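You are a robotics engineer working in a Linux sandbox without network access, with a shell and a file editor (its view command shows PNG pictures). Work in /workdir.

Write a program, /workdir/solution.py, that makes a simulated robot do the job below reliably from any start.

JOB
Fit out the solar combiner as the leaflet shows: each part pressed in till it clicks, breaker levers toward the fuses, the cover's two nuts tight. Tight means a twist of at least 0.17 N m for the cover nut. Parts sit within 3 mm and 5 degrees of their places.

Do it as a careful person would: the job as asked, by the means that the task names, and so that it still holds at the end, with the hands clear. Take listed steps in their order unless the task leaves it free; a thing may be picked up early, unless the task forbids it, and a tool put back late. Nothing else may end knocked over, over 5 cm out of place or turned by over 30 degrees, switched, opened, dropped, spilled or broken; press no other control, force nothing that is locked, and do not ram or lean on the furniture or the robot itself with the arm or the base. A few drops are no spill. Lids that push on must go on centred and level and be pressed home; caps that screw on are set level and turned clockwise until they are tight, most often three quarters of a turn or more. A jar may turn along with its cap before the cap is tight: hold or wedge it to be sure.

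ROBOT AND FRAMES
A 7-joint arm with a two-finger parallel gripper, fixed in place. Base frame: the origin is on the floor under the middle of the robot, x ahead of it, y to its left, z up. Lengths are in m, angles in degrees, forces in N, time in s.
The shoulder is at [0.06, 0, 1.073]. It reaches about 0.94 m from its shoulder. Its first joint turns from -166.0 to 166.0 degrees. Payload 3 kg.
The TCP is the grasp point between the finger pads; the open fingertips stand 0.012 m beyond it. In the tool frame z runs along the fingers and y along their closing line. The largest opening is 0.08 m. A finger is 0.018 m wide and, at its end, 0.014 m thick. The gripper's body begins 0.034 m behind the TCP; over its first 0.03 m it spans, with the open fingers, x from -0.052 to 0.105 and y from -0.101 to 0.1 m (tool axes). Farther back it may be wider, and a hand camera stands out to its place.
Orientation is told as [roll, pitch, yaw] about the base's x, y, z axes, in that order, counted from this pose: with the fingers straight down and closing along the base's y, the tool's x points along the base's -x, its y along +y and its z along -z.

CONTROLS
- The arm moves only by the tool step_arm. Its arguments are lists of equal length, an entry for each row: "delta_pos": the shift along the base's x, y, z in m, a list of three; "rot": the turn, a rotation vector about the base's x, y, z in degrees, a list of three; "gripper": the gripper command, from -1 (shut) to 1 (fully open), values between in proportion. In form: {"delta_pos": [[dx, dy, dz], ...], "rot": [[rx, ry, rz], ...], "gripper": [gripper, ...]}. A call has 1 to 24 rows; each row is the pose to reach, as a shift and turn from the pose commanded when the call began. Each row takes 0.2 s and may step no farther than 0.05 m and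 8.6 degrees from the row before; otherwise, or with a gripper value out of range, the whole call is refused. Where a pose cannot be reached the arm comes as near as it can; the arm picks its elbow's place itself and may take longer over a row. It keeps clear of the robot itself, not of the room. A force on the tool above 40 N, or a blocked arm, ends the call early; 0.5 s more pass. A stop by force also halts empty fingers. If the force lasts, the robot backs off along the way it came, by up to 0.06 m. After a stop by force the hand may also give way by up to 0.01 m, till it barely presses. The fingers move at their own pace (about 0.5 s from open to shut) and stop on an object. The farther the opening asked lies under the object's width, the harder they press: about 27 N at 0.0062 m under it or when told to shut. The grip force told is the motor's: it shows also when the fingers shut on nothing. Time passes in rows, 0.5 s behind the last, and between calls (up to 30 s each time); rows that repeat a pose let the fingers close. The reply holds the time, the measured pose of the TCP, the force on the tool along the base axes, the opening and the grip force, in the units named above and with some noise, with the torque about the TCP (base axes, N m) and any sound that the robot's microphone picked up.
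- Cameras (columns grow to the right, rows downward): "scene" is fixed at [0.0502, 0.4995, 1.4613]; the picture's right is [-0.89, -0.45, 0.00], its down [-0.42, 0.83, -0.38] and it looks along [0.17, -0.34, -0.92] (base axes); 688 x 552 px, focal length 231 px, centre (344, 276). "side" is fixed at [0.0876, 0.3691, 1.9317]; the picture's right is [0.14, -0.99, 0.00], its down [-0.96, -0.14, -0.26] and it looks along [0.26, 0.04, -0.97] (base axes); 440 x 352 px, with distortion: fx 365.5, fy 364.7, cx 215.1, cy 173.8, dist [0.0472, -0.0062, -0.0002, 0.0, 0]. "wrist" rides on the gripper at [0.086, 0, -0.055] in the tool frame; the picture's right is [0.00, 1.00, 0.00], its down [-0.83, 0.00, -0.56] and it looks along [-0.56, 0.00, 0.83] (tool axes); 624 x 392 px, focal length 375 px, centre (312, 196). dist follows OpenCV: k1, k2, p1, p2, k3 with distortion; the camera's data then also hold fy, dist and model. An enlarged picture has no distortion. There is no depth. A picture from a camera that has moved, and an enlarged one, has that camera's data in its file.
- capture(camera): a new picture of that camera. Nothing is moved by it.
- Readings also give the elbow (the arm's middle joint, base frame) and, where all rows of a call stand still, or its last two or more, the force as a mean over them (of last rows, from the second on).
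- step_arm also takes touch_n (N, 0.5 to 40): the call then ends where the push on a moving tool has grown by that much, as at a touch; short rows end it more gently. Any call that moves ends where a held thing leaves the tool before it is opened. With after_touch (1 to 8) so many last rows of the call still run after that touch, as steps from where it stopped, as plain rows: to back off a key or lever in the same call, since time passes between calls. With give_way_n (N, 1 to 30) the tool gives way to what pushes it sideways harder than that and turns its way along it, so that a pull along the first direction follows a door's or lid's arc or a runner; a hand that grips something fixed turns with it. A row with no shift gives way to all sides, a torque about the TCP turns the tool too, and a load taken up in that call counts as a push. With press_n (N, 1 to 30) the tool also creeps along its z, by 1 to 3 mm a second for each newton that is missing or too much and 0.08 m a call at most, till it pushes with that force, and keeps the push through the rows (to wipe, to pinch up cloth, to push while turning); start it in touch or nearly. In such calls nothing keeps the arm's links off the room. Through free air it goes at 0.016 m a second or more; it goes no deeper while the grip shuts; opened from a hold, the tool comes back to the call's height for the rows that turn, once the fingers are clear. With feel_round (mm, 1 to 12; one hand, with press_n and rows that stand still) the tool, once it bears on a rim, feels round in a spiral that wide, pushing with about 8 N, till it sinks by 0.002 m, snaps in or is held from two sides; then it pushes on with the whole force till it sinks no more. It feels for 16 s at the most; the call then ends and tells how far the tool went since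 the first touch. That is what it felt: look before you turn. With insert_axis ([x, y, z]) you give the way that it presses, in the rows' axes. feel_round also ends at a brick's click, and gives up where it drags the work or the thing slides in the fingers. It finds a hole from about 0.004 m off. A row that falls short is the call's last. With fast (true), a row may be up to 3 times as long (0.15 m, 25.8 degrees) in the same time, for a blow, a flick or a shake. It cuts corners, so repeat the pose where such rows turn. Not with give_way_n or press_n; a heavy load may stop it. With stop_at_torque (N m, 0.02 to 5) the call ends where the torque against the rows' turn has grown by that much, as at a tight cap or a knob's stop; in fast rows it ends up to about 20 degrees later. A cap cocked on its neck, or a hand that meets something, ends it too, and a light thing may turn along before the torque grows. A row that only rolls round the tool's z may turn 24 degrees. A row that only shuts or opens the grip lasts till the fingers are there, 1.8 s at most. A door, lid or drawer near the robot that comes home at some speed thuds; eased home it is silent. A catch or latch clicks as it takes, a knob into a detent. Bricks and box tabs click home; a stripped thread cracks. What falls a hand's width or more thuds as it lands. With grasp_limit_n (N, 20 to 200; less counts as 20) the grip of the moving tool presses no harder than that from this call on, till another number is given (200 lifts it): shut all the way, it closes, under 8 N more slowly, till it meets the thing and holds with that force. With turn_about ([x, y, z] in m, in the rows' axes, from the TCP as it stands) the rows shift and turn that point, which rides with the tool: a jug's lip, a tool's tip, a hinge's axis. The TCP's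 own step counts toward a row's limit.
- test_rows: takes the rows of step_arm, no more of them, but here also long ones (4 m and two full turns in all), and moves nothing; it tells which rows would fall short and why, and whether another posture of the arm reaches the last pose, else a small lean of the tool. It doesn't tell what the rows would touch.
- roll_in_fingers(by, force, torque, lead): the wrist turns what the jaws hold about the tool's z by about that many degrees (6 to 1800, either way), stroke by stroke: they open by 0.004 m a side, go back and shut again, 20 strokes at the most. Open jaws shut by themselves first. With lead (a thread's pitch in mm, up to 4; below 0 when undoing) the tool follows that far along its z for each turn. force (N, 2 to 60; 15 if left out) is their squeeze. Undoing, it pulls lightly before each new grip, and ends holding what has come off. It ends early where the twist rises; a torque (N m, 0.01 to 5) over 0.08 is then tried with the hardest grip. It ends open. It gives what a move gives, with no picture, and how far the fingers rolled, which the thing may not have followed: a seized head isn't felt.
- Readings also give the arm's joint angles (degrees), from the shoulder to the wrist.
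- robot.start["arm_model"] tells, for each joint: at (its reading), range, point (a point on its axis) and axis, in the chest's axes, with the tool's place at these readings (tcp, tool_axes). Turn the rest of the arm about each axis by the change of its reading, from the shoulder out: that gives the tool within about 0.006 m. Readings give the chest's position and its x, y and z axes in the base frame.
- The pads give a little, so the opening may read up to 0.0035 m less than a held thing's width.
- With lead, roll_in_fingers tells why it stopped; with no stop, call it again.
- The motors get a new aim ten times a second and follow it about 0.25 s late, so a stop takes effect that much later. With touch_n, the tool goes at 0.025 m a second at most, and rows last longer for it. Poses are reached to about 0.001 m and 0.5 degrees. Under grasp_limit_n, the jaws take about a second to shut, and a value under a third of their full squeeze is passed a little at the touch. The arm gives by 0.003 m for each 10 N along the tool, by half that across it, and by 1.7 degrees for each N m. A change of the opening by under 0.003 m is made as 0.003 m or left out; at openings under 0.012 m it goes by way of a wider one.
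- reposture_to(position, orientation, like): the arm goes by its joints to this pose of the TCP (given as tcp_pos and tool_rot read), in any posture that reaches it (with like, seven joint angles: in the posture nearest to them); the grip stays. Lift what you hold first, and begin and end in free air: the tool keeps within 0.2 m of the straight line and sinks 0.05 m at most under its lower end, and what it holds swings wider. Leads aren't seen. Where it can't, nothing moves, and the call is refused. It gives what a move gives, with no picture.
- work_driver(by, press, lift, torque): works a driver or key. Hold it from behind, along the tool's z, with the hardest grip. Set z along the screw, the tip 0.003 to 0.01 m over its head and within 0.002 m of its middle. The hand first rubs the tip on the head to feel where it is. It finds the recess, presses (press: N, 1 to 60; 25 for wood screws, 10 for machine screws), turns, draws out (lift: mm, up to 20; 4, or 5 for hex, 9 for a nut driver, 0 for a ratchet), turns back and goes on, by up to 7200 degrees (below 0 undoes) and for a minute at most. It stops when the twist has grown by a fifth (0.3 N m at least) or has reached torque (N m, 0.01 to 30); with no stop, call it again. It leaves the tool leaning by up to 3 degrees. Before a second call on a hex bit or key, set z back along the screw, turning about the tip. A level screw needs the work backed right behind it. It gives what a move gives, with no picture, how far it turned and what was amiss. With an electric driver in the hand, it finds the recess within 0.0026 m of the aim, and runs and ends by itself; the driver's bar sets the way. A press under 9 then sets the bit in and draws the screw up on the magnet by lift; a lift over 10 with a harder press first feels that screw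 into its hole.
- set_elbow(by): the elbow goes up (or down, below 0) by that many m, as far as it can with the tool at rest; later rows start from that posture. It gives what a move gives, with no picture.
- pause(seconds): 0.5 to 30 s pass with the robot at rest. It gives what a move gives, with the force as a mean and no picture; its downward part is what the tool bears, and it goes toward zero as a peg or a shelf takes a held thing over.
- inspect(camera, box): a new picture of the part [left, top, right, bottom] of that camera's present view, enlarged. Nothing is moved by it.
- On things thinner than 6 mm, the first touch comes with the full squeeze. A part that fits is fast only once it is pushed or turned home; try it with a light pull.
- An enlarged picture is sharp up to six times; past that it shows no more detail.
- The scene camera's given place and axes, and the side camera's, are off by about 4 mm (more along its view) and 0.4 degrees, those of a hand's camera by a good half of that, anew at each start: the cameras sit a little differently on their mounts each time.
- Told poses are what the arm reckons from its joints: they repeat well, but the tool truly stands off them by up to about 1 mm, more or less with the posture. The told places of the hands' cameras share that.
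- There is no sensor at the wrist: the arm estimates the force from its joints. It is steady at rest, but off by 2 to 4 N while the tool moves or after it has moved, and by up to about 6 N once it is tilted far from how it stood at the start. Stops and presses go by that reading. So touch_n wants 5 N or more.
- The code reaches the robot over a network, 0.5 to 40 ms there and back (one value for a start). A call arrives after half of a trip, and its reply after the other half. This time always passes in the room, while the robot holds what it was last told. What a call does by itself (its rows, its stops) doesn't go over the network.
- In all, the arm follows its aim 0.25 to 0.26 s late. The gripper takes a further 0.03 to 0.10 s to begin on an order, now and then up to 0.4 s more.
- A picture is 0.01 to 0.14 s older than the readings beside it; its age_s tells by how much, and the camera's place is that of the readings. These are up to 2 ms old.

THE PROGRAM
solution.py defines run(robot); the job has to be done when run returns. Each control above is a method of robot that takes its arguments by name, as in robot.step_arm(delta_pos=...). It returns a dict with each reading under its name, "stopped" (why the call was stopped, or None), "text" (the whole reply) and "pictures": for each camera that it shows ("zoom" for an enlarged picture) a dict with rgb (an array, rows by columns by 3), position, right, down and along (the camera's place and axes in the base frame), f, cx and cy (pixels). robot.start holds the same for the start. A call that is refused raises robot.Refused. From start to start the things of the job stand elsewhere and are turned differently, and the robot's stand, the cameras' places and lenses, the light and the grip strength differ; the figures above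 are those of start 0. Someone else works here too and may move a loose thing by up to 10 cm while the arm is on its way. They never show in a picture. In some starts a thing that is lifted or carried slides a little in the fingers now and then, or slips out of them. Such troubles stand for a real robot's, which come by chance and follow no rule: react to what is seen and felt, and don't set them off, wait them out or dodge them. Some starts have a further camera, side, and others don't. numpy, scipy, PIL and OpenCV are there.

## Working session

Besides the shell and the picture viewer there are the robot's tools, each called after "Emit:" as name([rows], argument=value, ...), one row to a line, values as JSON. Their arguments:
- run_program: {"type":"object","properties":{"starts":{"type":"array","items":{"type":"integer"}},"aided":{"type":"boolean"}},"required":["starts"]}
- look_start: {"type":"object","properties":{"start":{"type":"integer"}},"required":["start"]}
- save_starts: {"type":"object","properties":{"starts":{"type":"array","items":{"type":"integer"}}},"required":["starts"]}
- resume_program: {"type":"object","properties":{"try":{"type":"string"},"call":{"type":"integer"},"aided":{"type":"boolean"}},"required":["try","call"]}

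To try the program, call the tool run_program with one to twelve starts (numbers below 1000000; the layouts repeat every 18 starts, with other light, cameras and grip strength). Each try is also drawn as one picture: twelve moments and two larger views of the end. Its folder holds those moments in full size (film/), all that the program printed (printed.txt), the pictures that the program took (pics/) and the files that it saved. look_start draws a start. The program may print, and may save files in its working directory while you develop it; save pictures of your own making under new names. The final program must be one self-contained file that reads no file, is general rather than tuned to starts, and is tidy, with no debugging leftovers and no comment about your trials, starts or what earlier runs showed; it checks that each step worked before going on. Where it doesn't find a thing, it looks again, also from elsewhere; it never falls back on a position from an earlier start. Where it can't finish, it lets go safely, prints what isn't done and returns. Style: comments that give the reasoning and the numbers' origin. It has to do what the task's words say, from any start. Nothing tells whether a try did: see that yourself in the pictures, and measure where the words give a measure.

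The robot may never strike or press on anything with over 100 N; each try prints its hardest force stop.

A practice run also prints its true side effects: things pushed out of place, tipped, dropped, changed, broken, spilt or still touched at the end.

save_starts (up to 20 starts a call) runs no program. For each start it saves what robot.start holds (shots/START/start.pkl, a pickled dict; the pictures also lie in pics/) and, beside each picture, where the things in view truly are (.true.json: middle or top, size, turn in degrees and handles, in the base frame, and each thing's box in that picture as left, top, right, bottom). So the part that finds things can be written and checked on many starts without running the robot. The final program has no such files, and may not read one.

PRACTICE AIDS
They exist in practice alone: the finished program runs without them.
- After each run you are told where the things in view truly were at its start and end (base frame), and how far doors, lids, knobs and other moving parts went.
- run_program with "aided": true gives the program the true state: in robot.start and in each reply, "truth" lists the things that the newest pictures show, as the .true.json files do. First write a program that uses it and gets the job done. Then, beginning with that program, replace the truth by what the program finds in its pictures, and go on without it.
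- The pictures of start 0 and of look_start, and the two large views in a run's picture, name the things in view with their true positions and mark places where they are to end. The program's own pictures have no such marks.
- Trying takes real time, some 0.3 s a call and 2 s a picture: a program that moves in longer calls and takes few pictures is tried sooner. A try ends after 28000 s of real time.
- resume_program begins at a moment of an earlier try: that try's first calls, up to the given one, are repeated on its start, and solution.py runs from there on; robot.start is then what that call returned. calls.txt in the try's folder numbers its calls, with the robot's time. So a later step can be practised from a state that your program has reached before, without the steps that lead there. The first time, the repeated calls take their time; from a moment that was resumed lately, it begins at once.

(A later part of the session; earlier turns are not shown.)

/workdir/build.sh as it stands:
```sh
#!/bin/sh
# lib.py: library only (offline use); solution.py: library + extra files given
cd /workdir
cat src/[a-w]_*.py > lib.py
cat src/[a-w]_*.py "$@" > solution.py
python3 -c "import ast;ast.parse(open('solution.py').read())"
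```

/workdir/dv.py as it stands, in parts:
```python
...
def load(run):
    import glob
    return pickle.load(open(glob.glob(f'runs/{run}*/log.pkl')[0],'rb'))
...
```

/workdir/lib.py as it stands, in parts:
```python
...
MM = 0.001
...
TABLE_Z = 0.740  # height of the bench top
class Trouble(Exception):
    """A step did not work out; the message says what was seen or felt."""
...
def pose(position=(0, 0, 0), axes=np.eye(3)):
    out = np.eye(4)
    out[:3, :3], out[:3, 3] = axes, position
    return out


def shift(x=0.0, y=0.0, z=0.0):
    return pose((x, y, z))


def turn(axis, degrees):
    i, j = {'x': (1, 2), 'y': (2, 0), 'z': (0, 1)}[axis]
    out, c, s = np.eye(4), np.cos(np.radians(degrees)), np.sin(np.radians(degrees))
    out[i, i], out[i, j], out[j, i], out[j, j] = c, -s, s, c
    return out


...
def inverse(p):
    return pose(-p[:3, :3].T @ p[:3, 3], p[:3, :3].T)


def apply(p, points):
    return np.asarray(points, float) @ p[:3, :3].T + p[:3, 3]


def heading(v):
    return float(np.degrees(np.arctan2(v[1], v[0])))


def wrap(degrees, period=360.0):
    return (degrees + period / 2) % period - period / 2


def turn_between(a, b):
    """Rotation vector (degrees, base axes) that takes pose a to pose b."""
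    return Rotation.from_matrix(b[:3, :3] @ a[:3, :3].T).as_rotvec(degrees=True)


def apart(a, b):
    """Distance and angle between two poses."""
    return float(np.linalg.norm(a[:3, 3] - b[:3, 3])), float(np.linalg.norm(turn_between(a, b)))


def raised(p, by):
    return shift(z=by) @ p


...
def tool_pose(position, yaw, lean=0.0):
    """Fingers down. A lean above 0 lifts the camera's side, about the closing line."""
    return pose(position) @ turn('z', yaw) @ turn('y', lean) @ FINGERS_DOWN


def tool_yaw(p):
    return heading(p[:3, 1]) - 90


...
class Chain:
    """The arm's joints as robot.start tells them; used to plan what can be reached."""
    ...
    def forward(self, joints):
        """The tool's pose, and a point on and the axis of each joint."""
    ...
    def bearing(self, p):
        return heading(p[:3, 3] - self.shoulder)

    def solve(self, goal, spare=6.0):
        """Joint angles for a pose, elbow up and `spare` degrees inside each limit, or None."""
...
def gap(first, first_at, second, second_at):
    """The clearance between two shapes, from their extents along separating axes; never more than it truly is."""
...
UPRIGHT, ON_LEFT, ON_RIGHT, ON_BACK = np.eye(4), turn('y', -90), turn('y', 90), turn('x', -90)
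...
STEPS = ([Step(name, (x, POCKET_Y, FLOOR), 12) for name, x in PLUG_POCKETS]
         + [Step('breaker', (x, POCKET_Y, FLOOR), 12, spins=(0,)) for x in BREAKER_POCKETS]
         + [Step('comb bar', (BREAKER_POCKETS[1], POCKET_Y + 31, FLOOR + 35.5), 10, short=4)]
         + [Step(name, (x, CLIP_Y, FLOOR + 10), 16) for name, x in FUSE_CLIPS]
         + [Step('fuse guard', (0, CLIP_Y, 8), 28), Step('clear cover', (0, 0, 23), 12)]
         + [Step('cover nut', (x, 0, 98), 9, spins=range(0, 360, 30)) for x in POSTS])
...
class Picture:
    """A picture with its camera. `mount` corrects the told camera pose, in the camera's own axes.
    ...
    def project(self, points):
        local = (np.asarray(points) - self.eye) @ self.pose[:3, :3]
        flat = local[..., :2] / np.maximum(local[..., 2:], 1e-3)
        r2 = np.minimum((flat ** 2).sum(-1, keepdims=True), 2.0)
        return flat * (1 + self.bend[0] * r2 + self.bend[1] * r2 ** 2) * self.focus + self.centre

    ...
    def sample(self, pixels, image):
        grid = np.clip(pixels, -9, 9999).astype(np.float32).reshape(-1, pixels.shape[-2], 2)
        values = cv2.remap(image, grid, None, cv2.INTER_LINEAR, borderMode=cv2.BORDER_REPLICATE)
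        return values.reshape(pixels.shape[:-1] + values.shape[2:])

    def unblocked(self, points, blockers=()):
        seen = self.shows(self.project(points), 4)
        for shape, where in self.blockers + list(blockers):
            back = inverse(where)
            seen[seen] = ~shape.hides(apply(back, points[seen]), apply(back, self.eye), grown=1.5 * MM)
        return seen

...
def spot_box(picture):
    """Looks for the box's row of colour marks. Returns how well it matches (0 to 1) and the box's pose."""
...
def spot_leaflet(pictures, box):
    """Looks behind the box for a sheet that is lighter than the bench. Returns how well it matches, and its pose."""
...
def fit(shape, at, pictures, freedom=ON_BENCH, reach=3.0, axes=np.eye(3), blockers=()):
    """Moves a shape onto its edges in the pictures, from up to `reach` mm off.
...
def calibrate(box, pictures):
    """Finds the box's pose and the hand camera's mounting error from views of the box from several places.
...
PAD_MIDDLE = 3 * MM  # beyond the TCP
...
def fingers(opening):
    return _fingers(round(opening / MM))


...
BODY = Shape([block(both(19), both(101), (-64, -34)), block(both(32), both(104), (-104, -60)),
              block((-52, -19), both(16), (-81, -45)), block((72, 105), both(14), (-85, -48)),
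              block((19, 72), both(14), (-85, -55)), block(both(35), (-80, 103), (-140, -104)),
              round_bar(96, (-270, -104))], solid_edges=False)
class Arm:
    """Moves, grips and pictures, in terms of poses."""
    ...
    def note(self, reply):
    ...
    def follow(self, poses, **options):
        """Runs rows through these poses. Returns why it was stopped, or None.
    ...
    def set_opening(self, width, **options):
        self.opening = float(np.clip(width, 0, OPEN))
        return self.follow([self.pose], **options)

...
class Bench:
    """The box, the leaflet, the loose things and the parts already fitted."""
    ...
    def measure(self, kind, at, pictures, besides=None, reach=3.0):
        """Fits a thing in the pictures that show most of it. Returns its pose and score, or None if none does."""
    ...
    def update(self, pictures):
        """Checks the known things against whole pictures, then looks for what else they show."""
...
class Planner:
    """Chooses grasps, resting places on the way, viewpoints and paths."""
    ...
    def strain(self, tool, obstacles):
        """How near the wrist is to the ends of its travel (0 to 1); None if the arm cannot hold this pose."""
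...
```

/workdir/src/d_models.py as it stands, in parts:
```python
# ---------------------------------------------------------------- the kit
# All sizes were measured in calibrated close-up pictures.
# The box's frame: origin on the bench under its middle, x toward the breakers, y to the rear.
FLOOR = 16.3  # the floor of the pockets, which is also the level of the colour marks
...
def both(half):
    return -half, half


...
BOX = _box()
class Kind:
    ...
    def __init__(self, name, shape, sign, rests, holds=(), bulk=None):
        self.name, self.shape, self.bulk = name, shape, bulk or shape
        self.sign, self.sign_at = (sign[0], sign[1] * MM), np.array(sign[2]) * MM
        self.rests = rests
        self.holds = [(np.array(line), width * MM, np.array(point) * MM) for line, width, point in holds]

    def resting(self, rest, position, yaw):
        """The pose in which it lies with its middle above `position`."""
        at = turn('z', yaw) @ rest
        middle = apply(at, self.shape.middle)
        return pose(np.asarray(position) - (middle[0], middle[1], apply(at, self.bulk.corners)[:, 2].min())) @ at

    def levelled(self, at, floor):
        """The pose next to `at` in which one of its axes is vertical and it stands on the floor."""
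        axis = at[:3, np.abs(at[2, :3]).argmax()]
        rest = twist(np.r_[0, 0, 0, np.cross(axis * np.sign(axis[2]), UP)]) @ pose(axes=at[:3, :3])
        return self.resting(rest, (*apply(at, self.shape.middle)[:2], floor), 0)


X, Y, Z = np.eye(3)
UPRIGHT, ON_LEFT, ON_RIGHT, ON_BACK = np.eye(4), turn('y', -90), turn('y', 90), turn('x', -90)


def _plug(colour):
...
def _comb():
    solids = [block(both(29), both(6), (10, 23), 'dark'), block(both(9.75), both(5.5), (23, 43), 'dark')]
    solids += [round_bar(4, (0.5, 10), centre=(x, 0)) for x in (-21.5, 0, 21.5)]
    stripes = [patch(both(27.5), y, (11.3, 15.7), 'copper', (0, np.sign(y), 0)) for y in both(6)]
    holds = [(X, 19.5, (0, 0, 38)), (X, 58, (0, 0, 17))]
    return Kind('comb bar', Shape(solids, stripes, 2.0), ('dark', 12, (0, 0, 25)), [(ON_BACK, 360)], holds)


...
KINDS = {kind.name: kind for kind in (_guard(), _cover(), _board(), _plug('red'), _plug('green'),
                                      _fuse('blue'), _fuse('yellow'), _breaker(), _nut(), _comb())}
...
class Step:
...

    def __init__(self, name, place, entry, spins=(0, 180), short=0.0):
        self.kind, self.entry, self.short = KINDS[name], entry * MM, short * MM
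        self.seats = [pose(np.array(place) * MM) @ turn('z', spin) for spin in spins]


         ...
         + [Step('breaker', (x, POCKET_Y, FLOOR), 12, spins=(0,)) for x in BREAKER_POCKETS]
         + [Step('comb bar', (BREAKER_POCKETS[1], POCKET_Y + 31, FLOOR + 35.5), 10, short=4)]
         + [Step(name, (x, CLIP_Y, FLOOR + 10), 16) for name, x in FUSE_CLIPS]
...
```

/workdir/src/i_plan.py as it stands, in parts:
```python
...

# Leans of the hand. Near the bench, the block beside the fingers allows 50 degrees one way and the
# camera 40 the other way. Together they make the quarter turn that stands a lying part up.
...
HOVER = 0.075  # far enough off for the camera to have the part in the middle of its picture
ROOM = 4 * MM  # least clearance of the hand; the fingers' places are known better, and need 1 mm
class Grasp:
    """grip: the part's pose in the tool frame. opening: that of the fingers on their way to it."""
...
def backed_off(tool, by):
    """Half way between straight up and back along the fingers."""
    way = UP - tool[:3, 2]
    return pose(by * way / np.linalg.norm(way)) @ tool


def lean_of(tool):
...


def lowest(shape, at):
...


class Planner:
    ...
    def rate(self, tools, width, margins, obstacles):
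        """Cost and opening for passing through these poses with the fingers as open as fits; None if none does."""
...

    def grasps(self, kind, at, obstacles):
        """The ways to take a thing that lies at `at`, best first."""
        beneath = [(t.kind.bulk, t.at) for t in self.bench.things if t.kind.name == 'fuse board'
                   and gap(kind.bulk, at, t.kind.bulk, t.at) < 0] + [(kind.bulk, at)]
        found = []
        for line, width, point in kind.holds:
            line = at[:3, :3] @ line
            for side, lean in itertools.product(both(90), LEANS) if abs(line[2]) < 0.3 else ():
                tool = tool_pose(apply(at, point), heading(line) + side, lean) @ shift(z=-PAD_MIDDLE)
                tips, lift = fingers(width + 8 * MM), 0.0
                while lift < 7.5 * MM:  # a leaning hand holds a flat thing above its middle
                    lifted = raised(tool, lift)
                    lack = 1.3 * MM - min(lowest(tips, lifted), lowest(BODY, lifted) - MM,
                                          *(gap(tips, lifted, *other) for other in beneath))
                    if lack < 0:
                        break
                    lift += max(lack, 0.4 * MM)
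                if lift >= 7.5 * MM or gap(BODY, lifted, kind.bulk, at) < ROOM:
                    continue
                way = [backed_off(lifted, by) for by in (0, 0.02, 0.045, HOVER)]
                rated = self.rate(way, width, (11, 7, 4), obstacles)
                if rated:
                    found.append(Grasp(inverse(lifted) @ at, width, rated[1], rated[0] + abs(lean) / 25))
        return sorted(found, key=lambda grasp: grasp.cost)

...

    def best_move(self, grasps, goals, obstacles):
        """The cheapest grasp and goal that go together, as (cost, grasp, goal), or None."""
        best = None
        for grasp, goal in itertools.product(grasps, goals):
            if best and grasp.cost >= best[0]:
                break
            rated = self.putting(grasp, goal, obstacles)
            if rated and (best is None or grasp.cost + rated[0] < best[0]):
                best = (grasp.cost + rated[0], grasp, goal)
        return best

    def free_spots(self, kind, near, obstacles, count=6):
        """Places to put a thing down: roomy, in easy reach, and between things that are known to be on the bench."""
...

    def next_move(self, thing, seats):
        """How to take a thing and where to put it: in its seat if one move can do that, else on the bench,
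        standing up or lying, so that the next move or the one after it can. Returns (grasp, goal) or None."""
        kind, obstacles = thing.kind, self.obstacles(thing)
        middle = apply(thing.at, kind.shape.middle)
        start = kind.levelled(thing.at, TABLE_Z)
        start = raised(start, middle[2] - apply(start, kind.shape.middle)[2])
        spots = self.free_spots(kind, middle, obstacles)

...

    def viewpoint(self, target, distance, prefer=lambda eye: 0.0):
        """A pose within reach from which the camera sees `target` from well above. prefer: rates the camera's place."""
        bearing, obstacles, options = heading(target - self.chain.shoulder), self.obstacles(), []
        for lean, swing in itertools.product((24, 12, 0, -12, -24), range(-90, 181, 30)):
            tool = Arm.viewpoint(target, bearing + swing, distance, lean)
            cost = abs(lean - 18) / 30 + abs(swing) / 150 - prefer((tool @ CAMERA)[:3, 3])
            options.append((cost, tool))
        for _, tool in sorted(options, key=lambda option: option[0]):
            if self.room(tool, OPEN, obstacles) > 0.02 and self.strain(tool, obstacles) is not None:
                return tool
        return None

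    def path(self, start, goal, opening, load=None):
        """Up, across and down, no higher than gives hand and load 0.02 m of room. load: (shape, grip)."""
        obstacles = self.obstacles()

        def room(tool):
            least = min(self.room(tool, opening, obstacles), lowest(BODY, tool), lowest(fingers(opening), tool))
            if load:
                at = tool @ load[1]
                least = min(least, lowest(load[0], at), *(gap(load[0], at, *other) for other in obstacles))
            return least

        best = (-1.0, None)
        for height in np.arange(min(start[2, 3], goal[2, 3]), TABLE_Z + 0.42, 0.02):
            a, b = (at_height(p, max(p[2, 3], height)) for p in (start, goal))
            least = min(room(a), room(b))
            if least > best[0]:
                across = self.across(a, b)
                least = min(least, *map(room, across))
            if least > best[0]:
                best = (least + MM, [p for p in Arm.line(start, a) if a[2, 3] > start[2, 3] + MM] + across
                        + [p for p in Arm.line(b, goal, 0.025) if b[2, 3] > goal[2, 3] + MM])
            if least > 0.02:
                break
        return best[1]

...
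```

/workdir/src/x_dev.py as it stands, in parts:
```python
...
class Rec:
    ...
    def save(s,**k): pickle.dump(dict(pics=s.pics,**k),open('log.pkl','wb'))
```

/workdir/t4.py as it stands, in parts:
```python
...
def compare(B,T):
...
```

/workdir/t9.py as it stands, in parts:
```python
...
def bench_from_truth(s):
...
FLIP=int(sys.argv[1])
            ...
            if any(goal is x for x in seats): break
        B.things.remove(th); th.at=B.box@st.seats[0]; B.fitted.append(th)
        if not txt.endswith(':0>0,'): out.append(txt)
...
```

```bash
cd /workdir && python3 - <<'EOF'
import re
s=open('src/i_plan.py').read()
a=s.index('# Leans of the hand.'); b=s.index('HOVER =')
s=s[:a]+'''# Leans of the hand at a pick. Near the bench, the block beside the fingers allows 50 degrees one way and the
# camera 40 the other way. A lean at the pick and the opposite one at the set-down make the quarter turn
# that stands a lying part up; the part is then held higher up, where the hand may lean by 70 degrees.
LEANS = (0, -10, 10, -20, 20, -30, 30, -40, 50)
SET_DOWN_LEANS = (-46, 72)
'''+s[b:]
a=s.index('    def grasps('); b=s.index('    def best_move(')
s=s[:a]+'''    def grasps(self, kind, at, obstacles, goal, leans):
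        """The ways to take a thing that lies at `at`, best first.

        Only those count that leave the hand's lean within `leans` once the thing is turned like `goal`.
        """
        beneath = [(t.kind.bulk, t.at) for t in self.bench.things if t.kind.name == 'fuse board'
                   and gap(kind.bulk, at, t.kind.bulk, t.at) < 0]
        found = []
        for line, width, point in kind.holds:
            line, point, tips = at[:3, :3] @ line, apply(at, point), fingers(width + 8 * MM)
            for side, lean in itertools.product(both(90), LEANS) if abs(line[2]) < 0.3 else ():
                tool = tool_pose(point, heading(line) + side, lean) @ shift(z=-PAD_MIDDLE)
                then = goal @ inverse(at) @ tool
                if abs(then[2, 1]) > 0.3 or not leans[0] < lean_of(then) < leans[1]:
                    continue
                # A flat thing is held above its middle, but the fingertips must reach 4 mm past that.
                while lowest(tips, tool) < point[2] - TABLE_Z - 4 * MM:
                    lack = 1.3 * MM - min(lowest(tips, tool), lowest(BODY, tool) - MM,
                                          *(gap(tips, tool, *other) for other in beneath + [(kind.bulk, at)]))
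                    if lack < 0:
                        break
                    tool = raised(tool, max(lack, 0.1 * MM))
                else:
                    continue
                way = [backed_off(tool, by) for by in (0, 0.02, 0.045, HOVER)]
                rated = gap(BODY, tool, kind.bulk, at) > ROOM and self.rate(way, width, (11, 7, 4), obstacles)
                if rated:
                    found.append(Grasp(inverse(tool) @ at, width, rated[1], rated[0] + abs(lean) / 25))
        return sorted(found, key=lambda grasp: grasp.cost)

    def putting(self, grasp, goal, obstacles):
        """Cost and opening for letting go of the part at `goal`; None if the hand cannot."""
        tool = grasp.tool(goal)
        if lowest(BODY, tool) < 4 * MM or lowest(fingers(grasp.width), tool) < 0.5 * MM:
            return None
        rated = self.rate([raised(tool, by) for by in (0, 0.03, 0.09)], grasp.width, (5, 3, 1.6), obstacles)
        return rated and (rated[0] + abs(lean_of(tool)) / 25, rated[1])

'''+s[b:]
a=s.index('    def next_move('); b=s.index('    def viewpoint(')
s=s[:a]+'''    def next_move(self, thing, step):
        """How to take a thing and where to put it: in its seat if one move can do that, else on the bench,
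        standing up or lying, so that the next move or the one after it can.

        Returns the grasp, the goal and whether that is the seat; or None.
        """
        kind, obstacles = thing.kind, self.obstacles(thing)
        seats = [raised(self.bench.box @ seat, step.short) for seat in step.seats]
        middle = apply(thing.at, kind.shape.middle)
        start = kind.levelled(thing.at, TABLE_Z)
        start = raised(start, middle[2] - apply(start, kind.shape.middle)[2])
        spots = self.free_spots(kind, middle, obstacles)

        def onward(at, stops, tries):
            """stops: the way it is to rest at each stop. tries: how many whole ways to compare."""
            if not stops:
                return self.best_move(self.grasps(kind, at, obstacles, seats[0], both(step.lean)), seats, obstacles)
            grasps, options = self.grasps(kind, at, obstacles, stops[0], SET_DOWN_LEANS)[:10], []
            for spot in spots if grasps else ():
                moves = (self.best_move(grasps, [kind.resting(stops[0], spot, yaw)], obstacles) for yaw in range(0, 360, 20))
                for cost, grasp, goal in sorted(filter(None, moves), key=lambda move: move[0]):
                    remainder = onward(goal, stops[1:], 1)
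                    if remainder:
                        options.append((cost + remainder[0], grasp, goal))
                    if len(options) == tries:
                        break
                if options:
                    return min(options, key=lambda move: move[0])
            return None

        same = pose(axes=start[:3, :3])
        routes = [(), (same,), (same, same)]
        if start[2, 2] < 0.9 and kind.name != 'comb bar':  # the comb cannot stand on its pins
            routes = [(UPRIGHT,), (same, UPRIGHT), (ON_LEFT, UPRIGHT), (ON_RIGHT, UPRIGHT)]
        for stops in routes:
            move = onward(start, stops, 5)
            if move:
                return move[1], move[2], not stops
        return None

'''+s[b:]
open('src/i_plan.py','w').write(s)
s=open('src/d_models.py').read()
s=s.replace('''def __init__(self, name, place, entry, spins=(0, 180), short=0.0):
        self.kind, self.entry, self.short = KINDS[name], entry * MM, short * MM''','''def __init__(self, name, place, entry, spins=(0, 180), short=0.0, lean=25):
        self.kind, self.entry, self.short, self.lean = KINDS[name], entry * MM, short * MM, lean''')
s=s.replace("10, short=4)]","10, short=4, lean=46)]").replace("holds = [(X, 19.5, (0, 0, 38))","holds = [(X, 19.5, (0, 0, 41))")
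open('src/d_models.py','w').write(s)
s=open('t9.py').read()
a=s.index("        th=c[0]"); b=s.index("        B.things.remove")
s=s[:a]+'''        th=c[0]; txt=st.kind.name.split()[-1][:4]+':'; t1=time.time()
        for k in range(4):
            mv=PL.next_move(th,st)
            if not mv: txt+='FAIL'; break
            g,goal,last=mv; txt+=f'{round(lean_of(g.tool(th.at)))}>{round(lean_of(g.tool(goal)))},'
            th.at=goal
            if last: break
        if time.time()-t1>8: txt+=f'({time.time()-t1:.0f}s)'
'''+s[b:]
open('t9.py','w').write(s)
EOF
./build.sh && (OMP_NUM_THREADS=1 timeout 280 python3 t9.py 0 0 1 2 > o1.txt 2>&1 & OMP_NUM_THREADS=1 timeout 280 python3 t9.py 1 0 4 15 > o2.txt 2>&1; wait; cat o1.txt o2.txt)
```

```text
0 13s plug:0>0,-20>70,0>0, plug:0>0,-20>70,0>0, plug:-20>70,0>0, bar:0>0,50>-40,
1 16s plug:-20>70,0>0, plug:-20>70,0>0, plug:0>0,-30>60,0>0,(8s) bar:0>0,50>-40, guar:-10>-10, nut:-20>-20, nut:-10>-10,
2 15s plug:0>0,-20>70,0>0, plug:0>0,-20>70,0>0, plug:0>0,-20>70,0>0, bar:0>0,50>-40,
0 14s plug:-30>60,0>0, plug:0>0,-20>70,0>0, plug:-30>60,0>0, bar:0>0,50>-40,
```

```bash
cd /workdir && cat > t10.py <<'EOF'
import sys; a=sys.argv[1:]; sys.argv=['x',a[0]]
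exec(open('t9.py').read())
s=int(a[1]); B=bench_from_truth(s)
PL=Planner(Chain(start(s)),B)
for th in B.things:
    if not th.kind.holds: continue
    ob=PL.obstacles(th); t0=time.time(); g=PL.grasps(th.kind,th.at,ob,th.at,SET_DOWN_LEANS); print(th.kind.name,(apply(inverse(B.box),th.at[:3,3])[:2]*1000).round(),round(np.linalg.norm(th.at[:2,3]-PL.chain.shoulder[:2]),3),len(g),sorted(set(round(lean_of(x.tool(th.at))) for x in g)),len(PL.free_spots(th.kind,th.at[:3,3],ob)),flush=True)
EOF
timeout 100 python3 t10.py 1 4
```

```text
blue fuse [-273. -122.] 0.65 14 [-30, -20, -10, 0, 10, 20, 30] 6
blue fuse [-353. -121.] 0.701 12 [-30, -20, -10, 0, 10, 20, 30] 6
breaker [ 399. -127.] 0.6 27 [-30, -20, -10, 0, 10, 20, 30, 50] 5
breaker [ 290. -116.] 0.565 21 [-30, -20, -10, 0, 10, 20, 30, 50] 5
breaker [ 214. -107.] 0.554 25 [-40, -30, -20, -10, 0, 10, 20, 30, 50] 6
clear cover [378. 130.] 0.827 4 [-30, -20, -10, 10] 0
comb bar [-113. -220.] 0.483 22 [-20, -10, 0, 10, 20, 30, 50] 6
cover nut [-236. -186.] 0.577 53 [-30, -20, -10, 0, 10, 20, 30, 50] 6
cover nut [-325.  -49.] 0.74 58 [-30, -20, -10, 0, 10, 20, 30, 50] 6
fuse guard [-303.  141.] 0.891 2 [-40, 50] 2
green plug [-428. -118.] 0.754 21 [-30, -20, -10, 0, 10, 20, 30] 6
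red plug [  30. -145.] 0.511 18 [-30, -20, -10, 0, 10, 20, 30] 6
red plug [-144.  152.] 0.84 0 [] 6
yellow fuse [-233. -122.] 0.628 14 [-30, -20, -10, 0, 10, 20, 30] 6
yellow fuse [-313. -122.] 0.674 14 [-30, -20, -10, 0, 10, 20, 30] 6
```

View /workdir/v/d4.png

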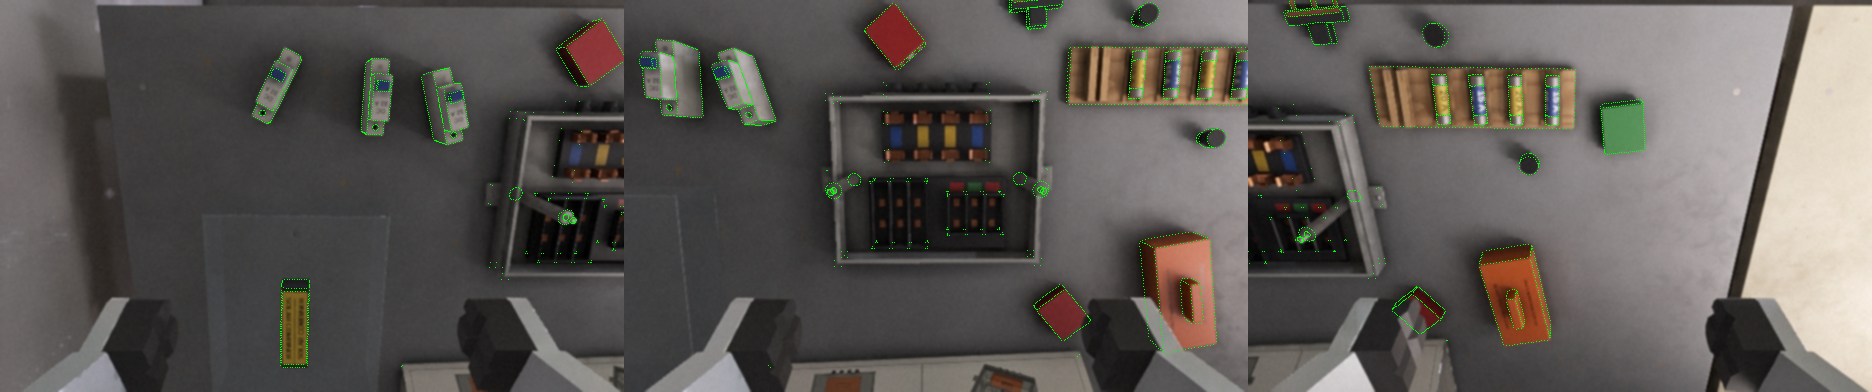

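```bash
cd /workdir && cat > t11.py <<'EOF'
import sys; a=sys.argv[1:]; sys.argv=['x',a[0]]
exec(open('t9.py').read())
s=int(a[1]); B=bench_from_truth(s)
PL=Planner(Chain(start(s)),B); C=PL.chain
th=max((t for t in B.things if t.kind.name==a[2]),key=lambda t:np.linalg.norm(t.at[:2,3]-C.shoulder[:2]))
print('box yaw',heading(B.box[:,0]),'bearing',C.bearing(th.at),'shoulder',C.shoulder, np.linalg.norm(apply(th.at,th.kind.shape.middle)[:2]-C.shoulder[:2]))
ob=PL.obstacles(th); names=['box','leaf','walls']+[t.kind.name for t in B.things if t is not th]+['col']
for line,width,point in th.kind.holds:
    l=th.at[:3,:3]@line; p=apply(th.at,point)
    if abs(l[2])>.3: continue
    for side in (90,-90):
        out=[]
        for lean in (-40,-30,-20,-10,0,10,20,30,40,50):
            tool=raised(tool_pose(p,heading(l)+side,lean)@shift(z=-PAD_MIDDLE),.004)
            j=C.solve(tool); r=[min(gap(BODY,tool,*o),gap(fingers(width+.008),tool,*o)+.003) for o in ob]; k=np.argmin(r)
            out.append(f"{lean}:{'--' if j is None else round(j[3])}/{r[k]*1000:.0f}{names[k][:1]}")
        print(width,point[2],round(wrap(heading(l)+side-C.bearing(th.at))),' '.join(out))
EOF
timeout 100 python3 t11.py 1 4 'red plug'
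```

```text
box yaw -90.06664280971313 bearing 17.206533689424184 shoulder [5.980e-02 1.240e-04 1.073e+00] 0.865071261443819
0.045 0.043000000000000003 23 -40:38/-30b -30:--/-25b -20:--/-8b -10:--/12b 0:--/6l 10:--/0l 20:--/-9l 30:--/-20l 40:--/-30l 50:--/-44l
0.045 0.043000000000000003 -157 -40:--/-30l -30:--/-20l -20:--/-9l -10:--/0l 0:--/6l 10:--/12l 20:--/18l 30:--/20l 40:--/8b 50:--/-1b
0.045 0.027 23 -40:51/-31b -30:42/-21b -20:--/-7b -10:--/12b 0:--/16l 10:--/10l 20:--/1l 30:--/-10l 40:--/-20l 50:--/-34l
0.045 0.027 -157 -40:--/-20l -30:--/-10l -20:--/1l -10:--/10l 0:--/16l 10:--/22b 20:--/15b 30:--/6b 40:--/-3b 50:--/-14b
0.054 0.027 113 -40:--/-25l -30:--/-16l -20:--/-6l -10:--/5l 0:--/17b 10:--/13b 20:--/8b 30:--/3b 40:--/-2b 50:--/-3b
0.054 0.027 -67 -40:--/-13f -30:--/-9f -20:--/2f -10:--/12f 0:--/17b 10:--/5l 20:--/-6l 30:--/-16l 40:--/-25l 50:--/-36l
```

```bash
cd /workdir && cat >> t11.py <<'EOF'
print(C.low,C.high)
from scipy.optimize import least_squares
def ik(goal,spare=2):
    best=[]
    rng=np.random.default_rng(0)
    for k in range(12):
        j0=np.array([C.bearing(goal),50,rng.uniform(-80,80),50,rng.uniform(-100,100),60,rng.choice([-190,100,0])]); j0=np.clip(j0,C.low+spare+1,C.high-spare-1)
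        f=lambda j:(lambda n:np.r_[goal[:3,3]-n[:3,3],.3*np.radians(turn_between(n,goal))])(C.forward(j)[0])
        r=least_squares(f,j0,bounds=(C.low+spare,C.high-spare),max_nfev=60)
        best.append((round(np.linalg.norm(r.fun)*1000,1),r.x.round().tolist()))
    return sorted(best)[:3]
line,width,point=th.kind.holds[0]; l=th.at[:3,:3]@line; p=apply(th.at,point)
for lean in (30,35,40,50):
    tool=raised(tool_pose(p,heading(l)-90,lean)@shift(z=-PAD_MIDDLE),.004); print(lean,ik(tool))
EOF
timeout 200 python3 t11.py 1 4 'red plug' | tail -5
```

```text
[-164.  -99. -164.    6. -164.  -33. -209.] [164.  99. 164. 174. 164. 179. 119.]
30 [(np.float64(7.2), [9.0, 91.0, 27.0, 27.0, -15.0, 37.0, -207.0]), (np.float64(7.2), [9.0, 91.0, 27.0, 27.0, -15.0, 37.0, -207.0]), (np.float64(7.2), [9.0, 91.0, 27.0, 27.0, -15.0, 37.0, -207.0])]
35 [(np.float64(1.2), [6.0, 94.0, 39.0, 27.0, -27.0, 33.0, -207.0]), (np.float64(1.2), [6.0, 94.0, 39.0, 27.0, -27.0, 33.0, -207.0]), (np.float64(1.2), [6.0, 94.0, 39.0, 27.0, -27.0, 33.0, -207.0])]
40 [(np.float64(0.0), [-1.0, 95.0, 51.0, 36.0, -44.0, 25.0, -203.0]), (np.float64(0.0), [-1.0, 95.0, 52.0, 35.0, -44.0, 26.0, -203.0]), (np.float64(2.0), [-3.0, 95.0, 54.0, 38.0, -49.0, 25.0, -200.0])]
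50 [(np.float64(0.0), [10.0, 85.0, 21.0, 43.0, 34.0, 11.0, 113.0]), (np.float64(0.0), [18.0, 85.0, 4.0, 40.0, 59.0, 16.0, 105.0]), (np.float64(0.0), [20.0, 85.0, -1.0, 39.0, 66.0, 18.0, 104.0])]
```

```bash
cd /workdir && cat > t12.py <<'EOF'
import sys; a=sys.argv[1:]; sys.argv=['x',a[0]]
exec(open('t9.py').read())
for s in map(int,a[1:]):
    B=bench_from_truth(s)
    PL=Planner(Chain(start(s)),B); C=PL.chain
    for st in STEPS[:6]:
        th=[t for t in B.things if t.kind is st.kind][0]; B.things.remove(th); th.at=B.box@st.seats[0]; B.fitted.append(th)
    K=KINDS['comb bar']; th=[t for t in B.things if t.kind is K][0]; ob=PL.obstacles(th); st=STEPS[6]
    names=['box','leaf','walls']+[t.kind.name for t in B.things+B.fitted if t is not th]+['col']
    at=K.resting(ON_BACK,(0.5,0,TABLE_Z),-90)
    G=PL.grasps(K,at,[PL.column],st.seats[0],both(46))
    for g in G:
      for seat in st.seats:
        tool=g.tool(raised(B.box@seat,st.short)); r=[min(gap(BODY,tool,*o),gap(fingers(g.width+.004),tool,*o)+.003) for o in ob]; k=np.argmin(r); j=C.solve(tool)
        print(s,g.width,round(lean_of(tool)),round(wrap(tool_yaw(tool)-heading(B.box[:,0]))),f'{r[k]*1000:.1f}',names[k],None if j is None else j.round(),PL.strain(tool,ob),PL.strain(raised(tool,.09),ob))
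EOF
timeout 100 python3 t12.py 1 4 0 15
```

```text
4 0.0195 -40 90 3.3 breaker [ 13.  43. -10. 112.  -5. -14.  14.] 0.4419872861220216 0.0993686973913458
4 0.0195 -40 -90 14.6 breaker None None None
4 0.058 -40 90 -4.8 box [ 13.  46. -10. 111.  -4. -16.  13.] 0.5152678699388727 0.20318163736551298
4 0.058 -40 -90 3.5 breaker None None None
0 0.0195 -40 90 3.3 breaker [ 46.  34.  -0. 130.   0. -24.   0.] 0.8523132420050439 0.4464652750659397
0 0.0195 -40 -90 14.6 breaker [  45.   70.    0.   40.    0.  110. -180.] 0.035604927840236084 None
0 0.058 -40 90 -4.8 box [ 45.  38.  -0. 129.   0. -27.   0.] 0.943428353052168 0.5642817601136905
0 0.058 -40 -90 3.5 breaker [  45.   72.    0.   38.    0.  109. -180.] 0.035667800253459066 0.03527854915981493
15 0.0195 -40 90 3.3 breaker [ 74.  36. -19. 129.   0. -22.  17.] 0.760980372632783 0.3697236288006715
15 0.0195 -40 -90 14.6 breaker None None None
15 0.058 -40 90 -4.8 box [ 73.  40. -17. 127.   1. -24.  17.] 0.8484168996915916 0.48329449199263025
15 0.058 -40 -90 3.5 breaker None None None
```

```bash
cd /workdir && sed -i 's/10, short=4, lean=46/10, short=5.5, lean=46/' src/d_models.py && python3 - <<'EOF'
s=open('/workdir/src/i_plan.py').read()
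s=s.replace("for spot in spots if grasps else ():","for spot in spots[:6 if at is start else 2] if grasps else ():")
a=s.index('    def path('); b=s.index('        best = (-1.0, None)')
s=s[:a]+'''    def path(self, start, goal, opening, load=None):
        """Up, across and down, no higher than gives hand and load 0.02 m of room. load: (shape, grip)."""
        obstacles = self.obstacles()
        # On longer ways, keep above the tallest loose thing (the cover), which may have been moved there.
        floor = 0.09 if np.linalg.norm((start - goal)[:2, 3]) > 0.06 else 0.0

        def room(tool):
            least = min(self.room(tool, opening, obstacles), lowest(BODY, tool) - floor, lowest(fingers(opening), tool) - floor)
            if load:
                at = tool @ load[1]
                least = min(least, lowest(load[0], at) - floor, *(gap(load[0], at, *other) for other in obstacles))
            return least

'''+s[b:]
open('/workdir/src/i_plan.py','w').write(s)
EOF
./build.sh && (OMP_NUM_THREADS=1 timeout 560 python3 t9.py 0 3 4 5 6 7 8 9 10 11 12 13 14 15 16 17 > o1.txt 2>&1 & OMP_NUM_THREADS=1 timeout 560 python3 t9.py 1 1 2 3 4 5 6 7 8 9 10 11 12 13 14 15 16 17 > o2.txt 2>&1; wait; cat o1.txt o2.txt | sed 's/0>0,/./g; s/plug/p/g')
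```

```text
3 20s p:-20>70,. p:.50>-40,. p:10>10,50>-40,. bar:.50>-40, nut:FAIL
4 17s p:.50>-40,. p:-30>60,. p:FAIL bar:.50>-40, guar:40>40,. cove:-10>-10,
5 26s p:.-20>70,. p:.-30>60,.(8s) p:.-30>60,. bar:.50>-40,
6 24s p:-30>60,. p:-30>60,. p:.-30>60,.(8s) bar:FAIL nut:-30>-30,.
7 26s p:FAIL p:.-30>60,. p:.-30>60,.(10s) bar:.50>-40, nut:-10>-10,
8 17s p:-20>70,. p:-30>60,. p:.50>-40,.(8s) bar:.50>-40, guar:-20>-20,
9 13s p:-20>70,. p:-30>60,. p:10>10,50>-40,. bar:FAIL nut:-20>-20,
10 18s p:-30>60,. p:.-20>70,10>10,(8s) p:.-20>70,. bar:.50>-40, guar:-10>-10, cove:-10>-10,
11 22s p:.50>-40,. p:-20>-20,-20>70,10>10, p:-20>70,. bar:-10>-10,50>-40, guar:-20>-20,.
12 18s p:50>-40,. p:-20>70,. p:.50>-40,. bar:.50>-40, guar:30>30,10>10, nut:-10>-10, nut:FAIL
13 18s p:50>-40,. p:.-20>70,. p:.-20>70,. bar:.50>-40, nut:-20>-20, nut:10>10,
14 15s p:-20>70,. p:FAIL p:.-30>60,. bar:.50>-40,
15 17s p:-20>70,. p:.50>-40,. p:-20>70,. bar:.50>-40, guar:FAIL nut:-10>-10, nut:FAIL
16 21s p:.-20>70,. p:.-20>70,. p:-20>70,. bar:50>-40, nut:40>40,.(9s)
17 17s p:-30>60,. p:.-20>70,. p:50>-40,. bar:-10>-10,50>-40, nut:FAIL
1 15s p:50>-40,. p:.-30>60,. p:50>-40,. bar:.50>-40, guar:-10>-10, nut:-20>-20, nut:-10>-10,
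2 32s p:-10>-10,-30>60,.(8s) p:10>10,-30>60,. p:.-30>60,.(11s) bar:.50>-40,
3 22s p:-20>70,. p:.50>-40,. p:10>10,50>-40,. bar:.50>-40, nut:FAIL
4 15s p:-20>70,. p:.-20>70,. p:FAIL bar:.50>-40, guar:40>40,. cove:-10>-10,
5 26s p:10>10,-30>60,. p:.-30>60,. p:.-30>60,. bar:.50>-40,
6 29s p:.-20>70,. p:.50>-40,. p:.-30>60,. bar:FAIL nut:-30>-30,.
7 20s p:50>-40,10>10, p:.-30>60,. p:.-30>60,.(9s) bar:.50>-40, nut:-10>-10,
8 24s p:.-20>70,. p:.50>-40,. p:.50>-40,. bar:.50>-40, guar:-20>-20,
9 11s p:50>-40,. p:.-20>70,. p:-20>70,. bar:FAIL nut:-20>-20,
10 16s p:-20>-20,-20>70,10>10, p:-20>70,10>10, p:.-20>70,. bar:.50>-40, guar:-10>-10, cove:-10>-10,
11 16s p:50>-40,. p:-30>60,10>10, p:.50>-40,. bar:-10>-10,50>-40, guar:-20>-20,.
12 21s p:.-20>70,. p:-20>70,. p:.50>-40,. bar:.50>-40, guar:30>30,10>10, nut:-10>-10, nut:FAIL
13 25s p:FAIL(10s) p:-30>60,. p:.-20>70,. bar:.50>-40, nut:-20>-20, nut:10>10,
14 28s p:FAIL(8s) p:FAIL(12s) p:.-30>60,. bar:.50>-40,
15 21s p:50>-40,. p:.-30>60,. p:.50>-40,. bar:.50>-40, guar:FAIL nut:-10>-10, nut:FAIL
16 21s p:.-20>70,. p:.-20>70,. p:50>-40,. bar:50>-40, nut:40>40,.(9s)
17 16s p:.-20>70,. p:50>-40,. p:-20>70,. bar:-10>-10,50>-40, nut:FAIL
```

```bash
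cd /workdir
cat > src/j_job.py <<'EOF'


# ---------------------------------------------------------------- the job

IN_HAND = (4, 0.4, 4, 1.0, 8, 1.0)  # freedom along and about the tool's axes: the pads fix three of the six
BOX_DRIFT = (1.0, 1.0, 0.7, 0.1, 0.1, 0.3)  # the box seems to shift as the arm's error changes with its posture


class Job:
    def __init__(self, robot):
        self.robot, self.arm = robot, Arm(robot)
        self.bench = self.planner = None
        self.held = self.grasp = None

    # ---- moving and looking

    def go(self, goal):
        """Travels through free air."""
        load = self.held and (self.held.kind.bulk, self.grasp.grip)
        why = self.arm.follow(self.planner.path(self.arm.pose, goal, self.arm.opening, load) + [goal])
        distance, angle = apart(self.arm.pose, goal)
        if why or distance > 4 * MM or angle > 2:
            raise Trouble(why or f'the hand stopped {distance / MM:.0f} mm and {angle:.0f} degrees short')

    def look(self, target, distance, prefer=lambda eye: 0.0):
        view = self.planner.viewpoint(np.asarray(target), distance, prefer)
        if view is None:
            raise Trouble('there is no viewpoint within reach')
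        self.go(view)
        return self.arm.picture()

    def find_box(self):
        match, box = max((spot_box(Picture(data)) for data in self.robot.start['pictures'].values()), key=lambda r: r[0])
        self.bench = Bench(box)
        self.planner = Planner(self.arm.chain, self.bench)
        marks = apply(box, [(x, y, FLOOR * MM) for x in both(0.075) for y in (-0.065, 0.058)])
        pictures = []
        for swing in (270, 180, 90):
            self.go(Arm.viewpoint(marks.mean(0), heading(box[:, 0]) + swing, 0.27, 12))
            pictures.append(self.arm.picture(marks, 0.012))
        self.bench.box, self.arm.mount = calibrate(box, pictures)
        return pictures

    def survey_pictures(self):
        pictures, yaw = [], heading(self.bench.box[:, 0]) + 90
        for x, y in ((0.34, -0.06), (0, -0.06), (-0.34, -0.06), (-0.34, 0.12), (0, 0.12), (0.34, 0.12)):
            views = (Arm.viewpoint(apply(self.bench.box, (x, y, 0)), yaw, 0.47, lean) for lean in range(25, -20, -5))
            view = next((view for view in views if self.arm.chain.solve(view) is not None), None)
            if view is not None:
                self.go(view)
                pictures.append(self.arm.picture())
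        return pictures

    def prepare(self):
        close = self.find_box()
        wide = self.survey_pictures()
        self.bench.box, self.arm.mount = calibrate(self.bench.box, close + wide)
        self.bench.leaflet = spot_leaflet(wide, self.bench.box)[1]
        self.bench.update(wide)

    def choose(self, kind):
        """Finds a loose part of this kind and looks at it from close by."""
        for attempt in range(5):
            things = [t for t in self.bench.things if t.kind is kind]
            if not things:
                self.bench.update(self.survey_pictures())
                continue
            thing = max(things, key=lambda t: t.score)
            middle = apply(thing.at, kind.shape.middle)
            prefer = (lambda eye: 0.0) if thing.top_known else functools.partial(end_on, thing)
            picture = self.look(middle, max(0.27, 2.2 * kind.bulk.radius), prefer)
            self.bench.update([picture])
            things = [t for t in self.bench.things if t.kind is kind and t.score > 0.5
                      and np.linalg.norm(apply(t.at, kind.shape.middle) - middle) < 0.04]
            if things:
                thing = max(things, key=lambda t: t.score)
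                if thing.top_known or find_top(thing, self.arm.picture(apply(thing.at, kind.shape.corners))):
                    return thing
        raise Trouble(f'no {kind.name} is to be seen')

    # ---- taking and putting

    def measure_grip(self, picture, reach=3.0, blockers=()):
        """Finds how the held part sits in the fingers."""
        tool, kind = self.arm.pose, self.held.kind
        at, quality = fit(kind.shape, tool @ self.grasp.grip, [picture], IN_HAND, reach, tool[:3, :3], blockers)
        say('grip', round(quality, 2), 'change', brief(inverse(self.grasp.grip) @ inverse(tool) @ at), miss(kind, at))  # dev
        self.grasp.grip = inverse(tool) @ at
        return quality

    def pick(self, thing, grasp):
        arm, kind = self.arm, thing.kind
        arm.opening = grasp.opening
        tool = kind.squared(thing.at) @ inverse(grasp.before)
        self.go(backed_off(tool, HOVER))
        found = self.bench.measure(kind, thing.at, [arm.picture()], thing)
        say('hover', found and (round(found[1], 2), brief(inverse(thing.at) @ found[0]), miss(kind, found[0])))  # dev
        if not found or found[1] < 0.4:
            raise Trouble(f'the {kind.name} is not where it was')
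        thing.at = found[0]
        tool = kind.squared(thing.at) @ inverse(grasp.before)
        why = arm.move(backed_off(tool, 0.03), 0.02) or arm.move(tool, 0.01, touch_n=8)
        if why and apart(arm.pose, tool)[0] > 2.5 * MM:
            raise Trouble(f'the fingers met something on the way to the {kind.name}')
        arm.set_opening(0)
        if abs(arm.width - grasp.width + 1.5 * MM) > 3 * MM:
            raise Trouble(f'the fingers missed the {kind.name}')
        self.bench.things.remove(thing)
        self.held, self.grasp = thing, grasp
        why = arm.move(raised(arm.pose, 0.05), 0.015)
        if why:
            raise Trouble(why)
        self.measure_grip(arm.picture())

    def release(self, goal):
        """Opens as far as there is room, and leaves upward."""
        arm, thing = self.arm, self.held
        rated = self.planner.putting(self.grasp, goal, self.planner.obstacles())
        arm.set_opening(rated[1] if rated else self.grasp.width + 3 * MM)
        thing.at, self.held = arm.pose @ self.grasp.grip, None
        arm.move(raised(arm.pose, 0.06), 0.015)
        return thing

    def set_down(self, goal):
        arm = self.arm
        self.go(self.grasp.tool(raised(goal, 0.03)))
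        self.measure_grip(arm.picture())
        why = arm.move(self.grasp.tool(raised(goal, 4 * MM)), 0.015) or arm.move(self.grasp.tool(raised(goal, -1.5 * MM)), 0.002, touch_n=6)
        thing = self.release(goal)
        thing.at = goal
        self.bench.things.append(thing)

    def aim(self, seat, height):
        """Measures part and box in one picture and brings the part to `height` above its seat. Returns the seat's pose."""
        arm, bench = self.arm, self.bench
        picture = arm.picture()
        self.measure_grip(picture)
        blockers = [(self.held.kind.shape, arm.pose @ self.grasp.grip)] + [(t.kind.shape, t.at) for t in bench.fitted]
        box, quality = fit(BOX, bench.box, [picture], BOX_DRIFT, 2.0, bench.box[:3, :3], blockers)
        say('box', round(quality, 2), brief(inverse(bench.box) @ box))  # dev
        goal = (box if quality > 0.5 else bench.box) @ seat
        for _ in range(2):
            arm.move(self.grasp.tool(raised(goal, height)), 0.01)
        return goal

    def insert(self, step, goal):
        arm = self.arm
        seat = min(step.seats, key=lambda seat: apart(self.bench.box @ seat, goal)[1])
        self.go(self.grasp.tool(raised(self.bench.box @ seat, step.entry + 0.025)))
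        goal = self.aim(seat, step.entry + 4 * MM)
        goal = self.aim(seat, step.entry + 3 * MM)
        arm.clicked = False
        why = arm.move(self.grasp.tool(raised(goal, step.short - (0 if step.short else 3 * MM))), 0.002, touch_n=8)
        say('down', brief(inverse(goal) @ arm.pose @ self.grasp.grip))  # dev
        if step.kind.name == 'cover nut':
            arm.note(self.robot.roll_in_fingers(by=900, force=15, torque=0.25, lead=1.0))
            say('rolled', brief(inverse(goal) @ arm.pose @ self.grasp.grip))  # dev
        elif not step.short:
            arm.follow([arm.pose] * 5, press_n=25, feel_round=3, insert_axis=[0, 0, -1])
            say('pressed', brief(inverse(goal) @ arm.pose @ self.grasp.grip))  # dev
            self.measure_grip(arm.picture())
            say('seen', brief(inverse(goal) @ arm.pose @ self.grasp.grip))  # dev
            arm.follow([arm.pose])
        thing = self.release(raised(goal, step.short))
        thing.at = self.bench.box @ seat
        self.bench.fitted.append(thing)
        arm.picture()
        say('left', miss(thing.kind, thing.at))  # dev

    def do(self, step):
        for _ in range(6):
            thing = self.choose(step.kind)
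            say('chose', thing.kind.name, round(thing.score, 2), miss(thing.kind, thing.at))  # dev
            move = self.planner.next_move(thing, step)
            if move is None:
                raise Trouble(f'the {step.kind.name} cannot be reached')
            grasp, goal, seated = move
            say('move', round(lean_of(grasp.tool(thing.at))), round(lean_of(grasp.tool(goal))), grasp.width, seated)  # dev
            self.pick(thing, grasp)
            if seated:
                return self.insert(step, goal)
            self.set_down(goal)


def end_on(thing, eye):
    """Rates a viewpoint by how squarely it sees one of a plug's ends."""
    sight = eye - apply(thing.at, thing.kind.shape.middle)
    return 6 * min(0.6, abs(sight @ thing.at[:3, 2]) / np.linalg.norm(sight))


def find_top(thing, picture):
    """Tells a plug's top by its white print, and turns its pose over if need be. Returns whether an end showed."""
    at, shape = thing.at, thing.kind.shape
    over = pose(shape.middle) @ turn('y', 180) @ pose(-shape.middle)
    if (picture.eye - apply(at, shape.middle)) @ at[:3, 2] < 0:
        at = at @ over
    sight = picture.eye - apply(at, (0, 0, shape.high[2]))
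    if sight @ at[:3, 2] < 0.2 * np.linalg.norm(sight):
        return False
    at, _ = fit(shape, at, [picture], reach=1.5)
    points = apply(at, np.array(list(itertools.product(np.linspace(-6, 6, 9), np.linspace(-19, 19, 40), [54]))) * MM)
    if picture.unblocked(points).mean() < 0.9:
        return False
    rgb = picture.sample(picture.project(points), picture.rgb / picture.grey)
    whiteness = (rgb.min(1) + 4) / (rgb.max(1) + 4)
    spread = np.subtract(*np.percentile(whiteness, (92, 15)))
    say('top', round(float(spread), 2), np.percentile(whiteness, (15, 50, 92)).round(2))  # dev
    thing.at, thing.top_known = at if spread > 0.2 else at @ over, True
    return True
EOF
python3 - <<'EOF'
s=open('/workdir/src/d_models.py').read()
s=s.replace('''        return self.resting(rest, (*apply(at, self.shape.middle)[:2], floor), 0)
''','''        return self.resting(rest, (*apply(at, self.shape.middle)[:2], floor), 0)

    def squared(self, at):
        """The same without a change in height."""
        level = self.levelled(at, 0)
        return raised(level, (apply(at, self.shape.middle) - apply(level, self.shape.middle))[2])
''')
open('/workdir/src/d_models.py','w').write(s)
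s=open('/workdir/src/i_plan.py').read()
s=s.replace('''        middle = apply(thing.at, kind.shape.middle)
        start = kind.levelled(thing.at, TABLE_Z)
        start = raised(start, middle[2] - apply(start, kind.shape.middle)[2])
        spots = self.free_spots(kind, middle, obstacles)
''','''        start = kind.squared(thing.at)
        spots = self.free_spots(kind, apply(start, kind.shape.middle), obstacles)
''')
open('/workdir/src/i_plan.py','w').write(s)
s=open('/workdir/src/x_dev.py').read()
s+='''
REC=None
NM={'blue string fuse':'blue fuse','yellow string fuse':'yellow fuse','circuit breaker':'breaker','red surge plug':'red plug','green surge plug':'green plug'}
def say(*a):
    if REC: REC.say(*a)
def brief(p): return str((p[:3,3]*1000).round(1).tolist())+str(Rotation.from_matrix(p[:3,:3]).as_rotvec(degrees=True).round(1).tolist())
def miss(kind,at):
    T=[t for t in (REC.truth or []) if NM.get(t['name'],t['name'])==kind.name]
    if not T: return ''
    c=apply(at,kind.bulk.middle); t=min(T,key=lambda t:np.linalg.norm(c-t['centre']))
    return 'true-est '+str(((np.array(t['centre'])-c)@REC.job.bench.box[:3,:3]*1000).round(1).tolist())+f" size {t.get('size')} yaw {t.get('yaw')}"
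'''
open('/workdir/src/x_dev.py','w').write(s)
EOF
cat > src/e4.py <<'EOF'
import traceback
def run(robot):
    global REC
    REC=robot=Rec(robot); job=REC.job=Job(robot); t0=time.time()
    try:
        job.prepare(); say('box',brief(job.bench.box),brief(job.arm.mount),[(t.kind.name,round(t.score,2)) for t in job.bench.things])
        for k in WHICH:
            say('=====',k,STEPS[k].kind.name,round(time.time()-t0))
            job.do(STEPS[k])
    except Exception: say(traceback.format_exc()); print(traceback.format_exc()[-300:])
    robot.save(box=job.bench.box,mount=job.arm.mount)
WHICH=range(15)
EOF
./build.sh src/x_dev.py src/e4.py
```

```text
(no output)
```

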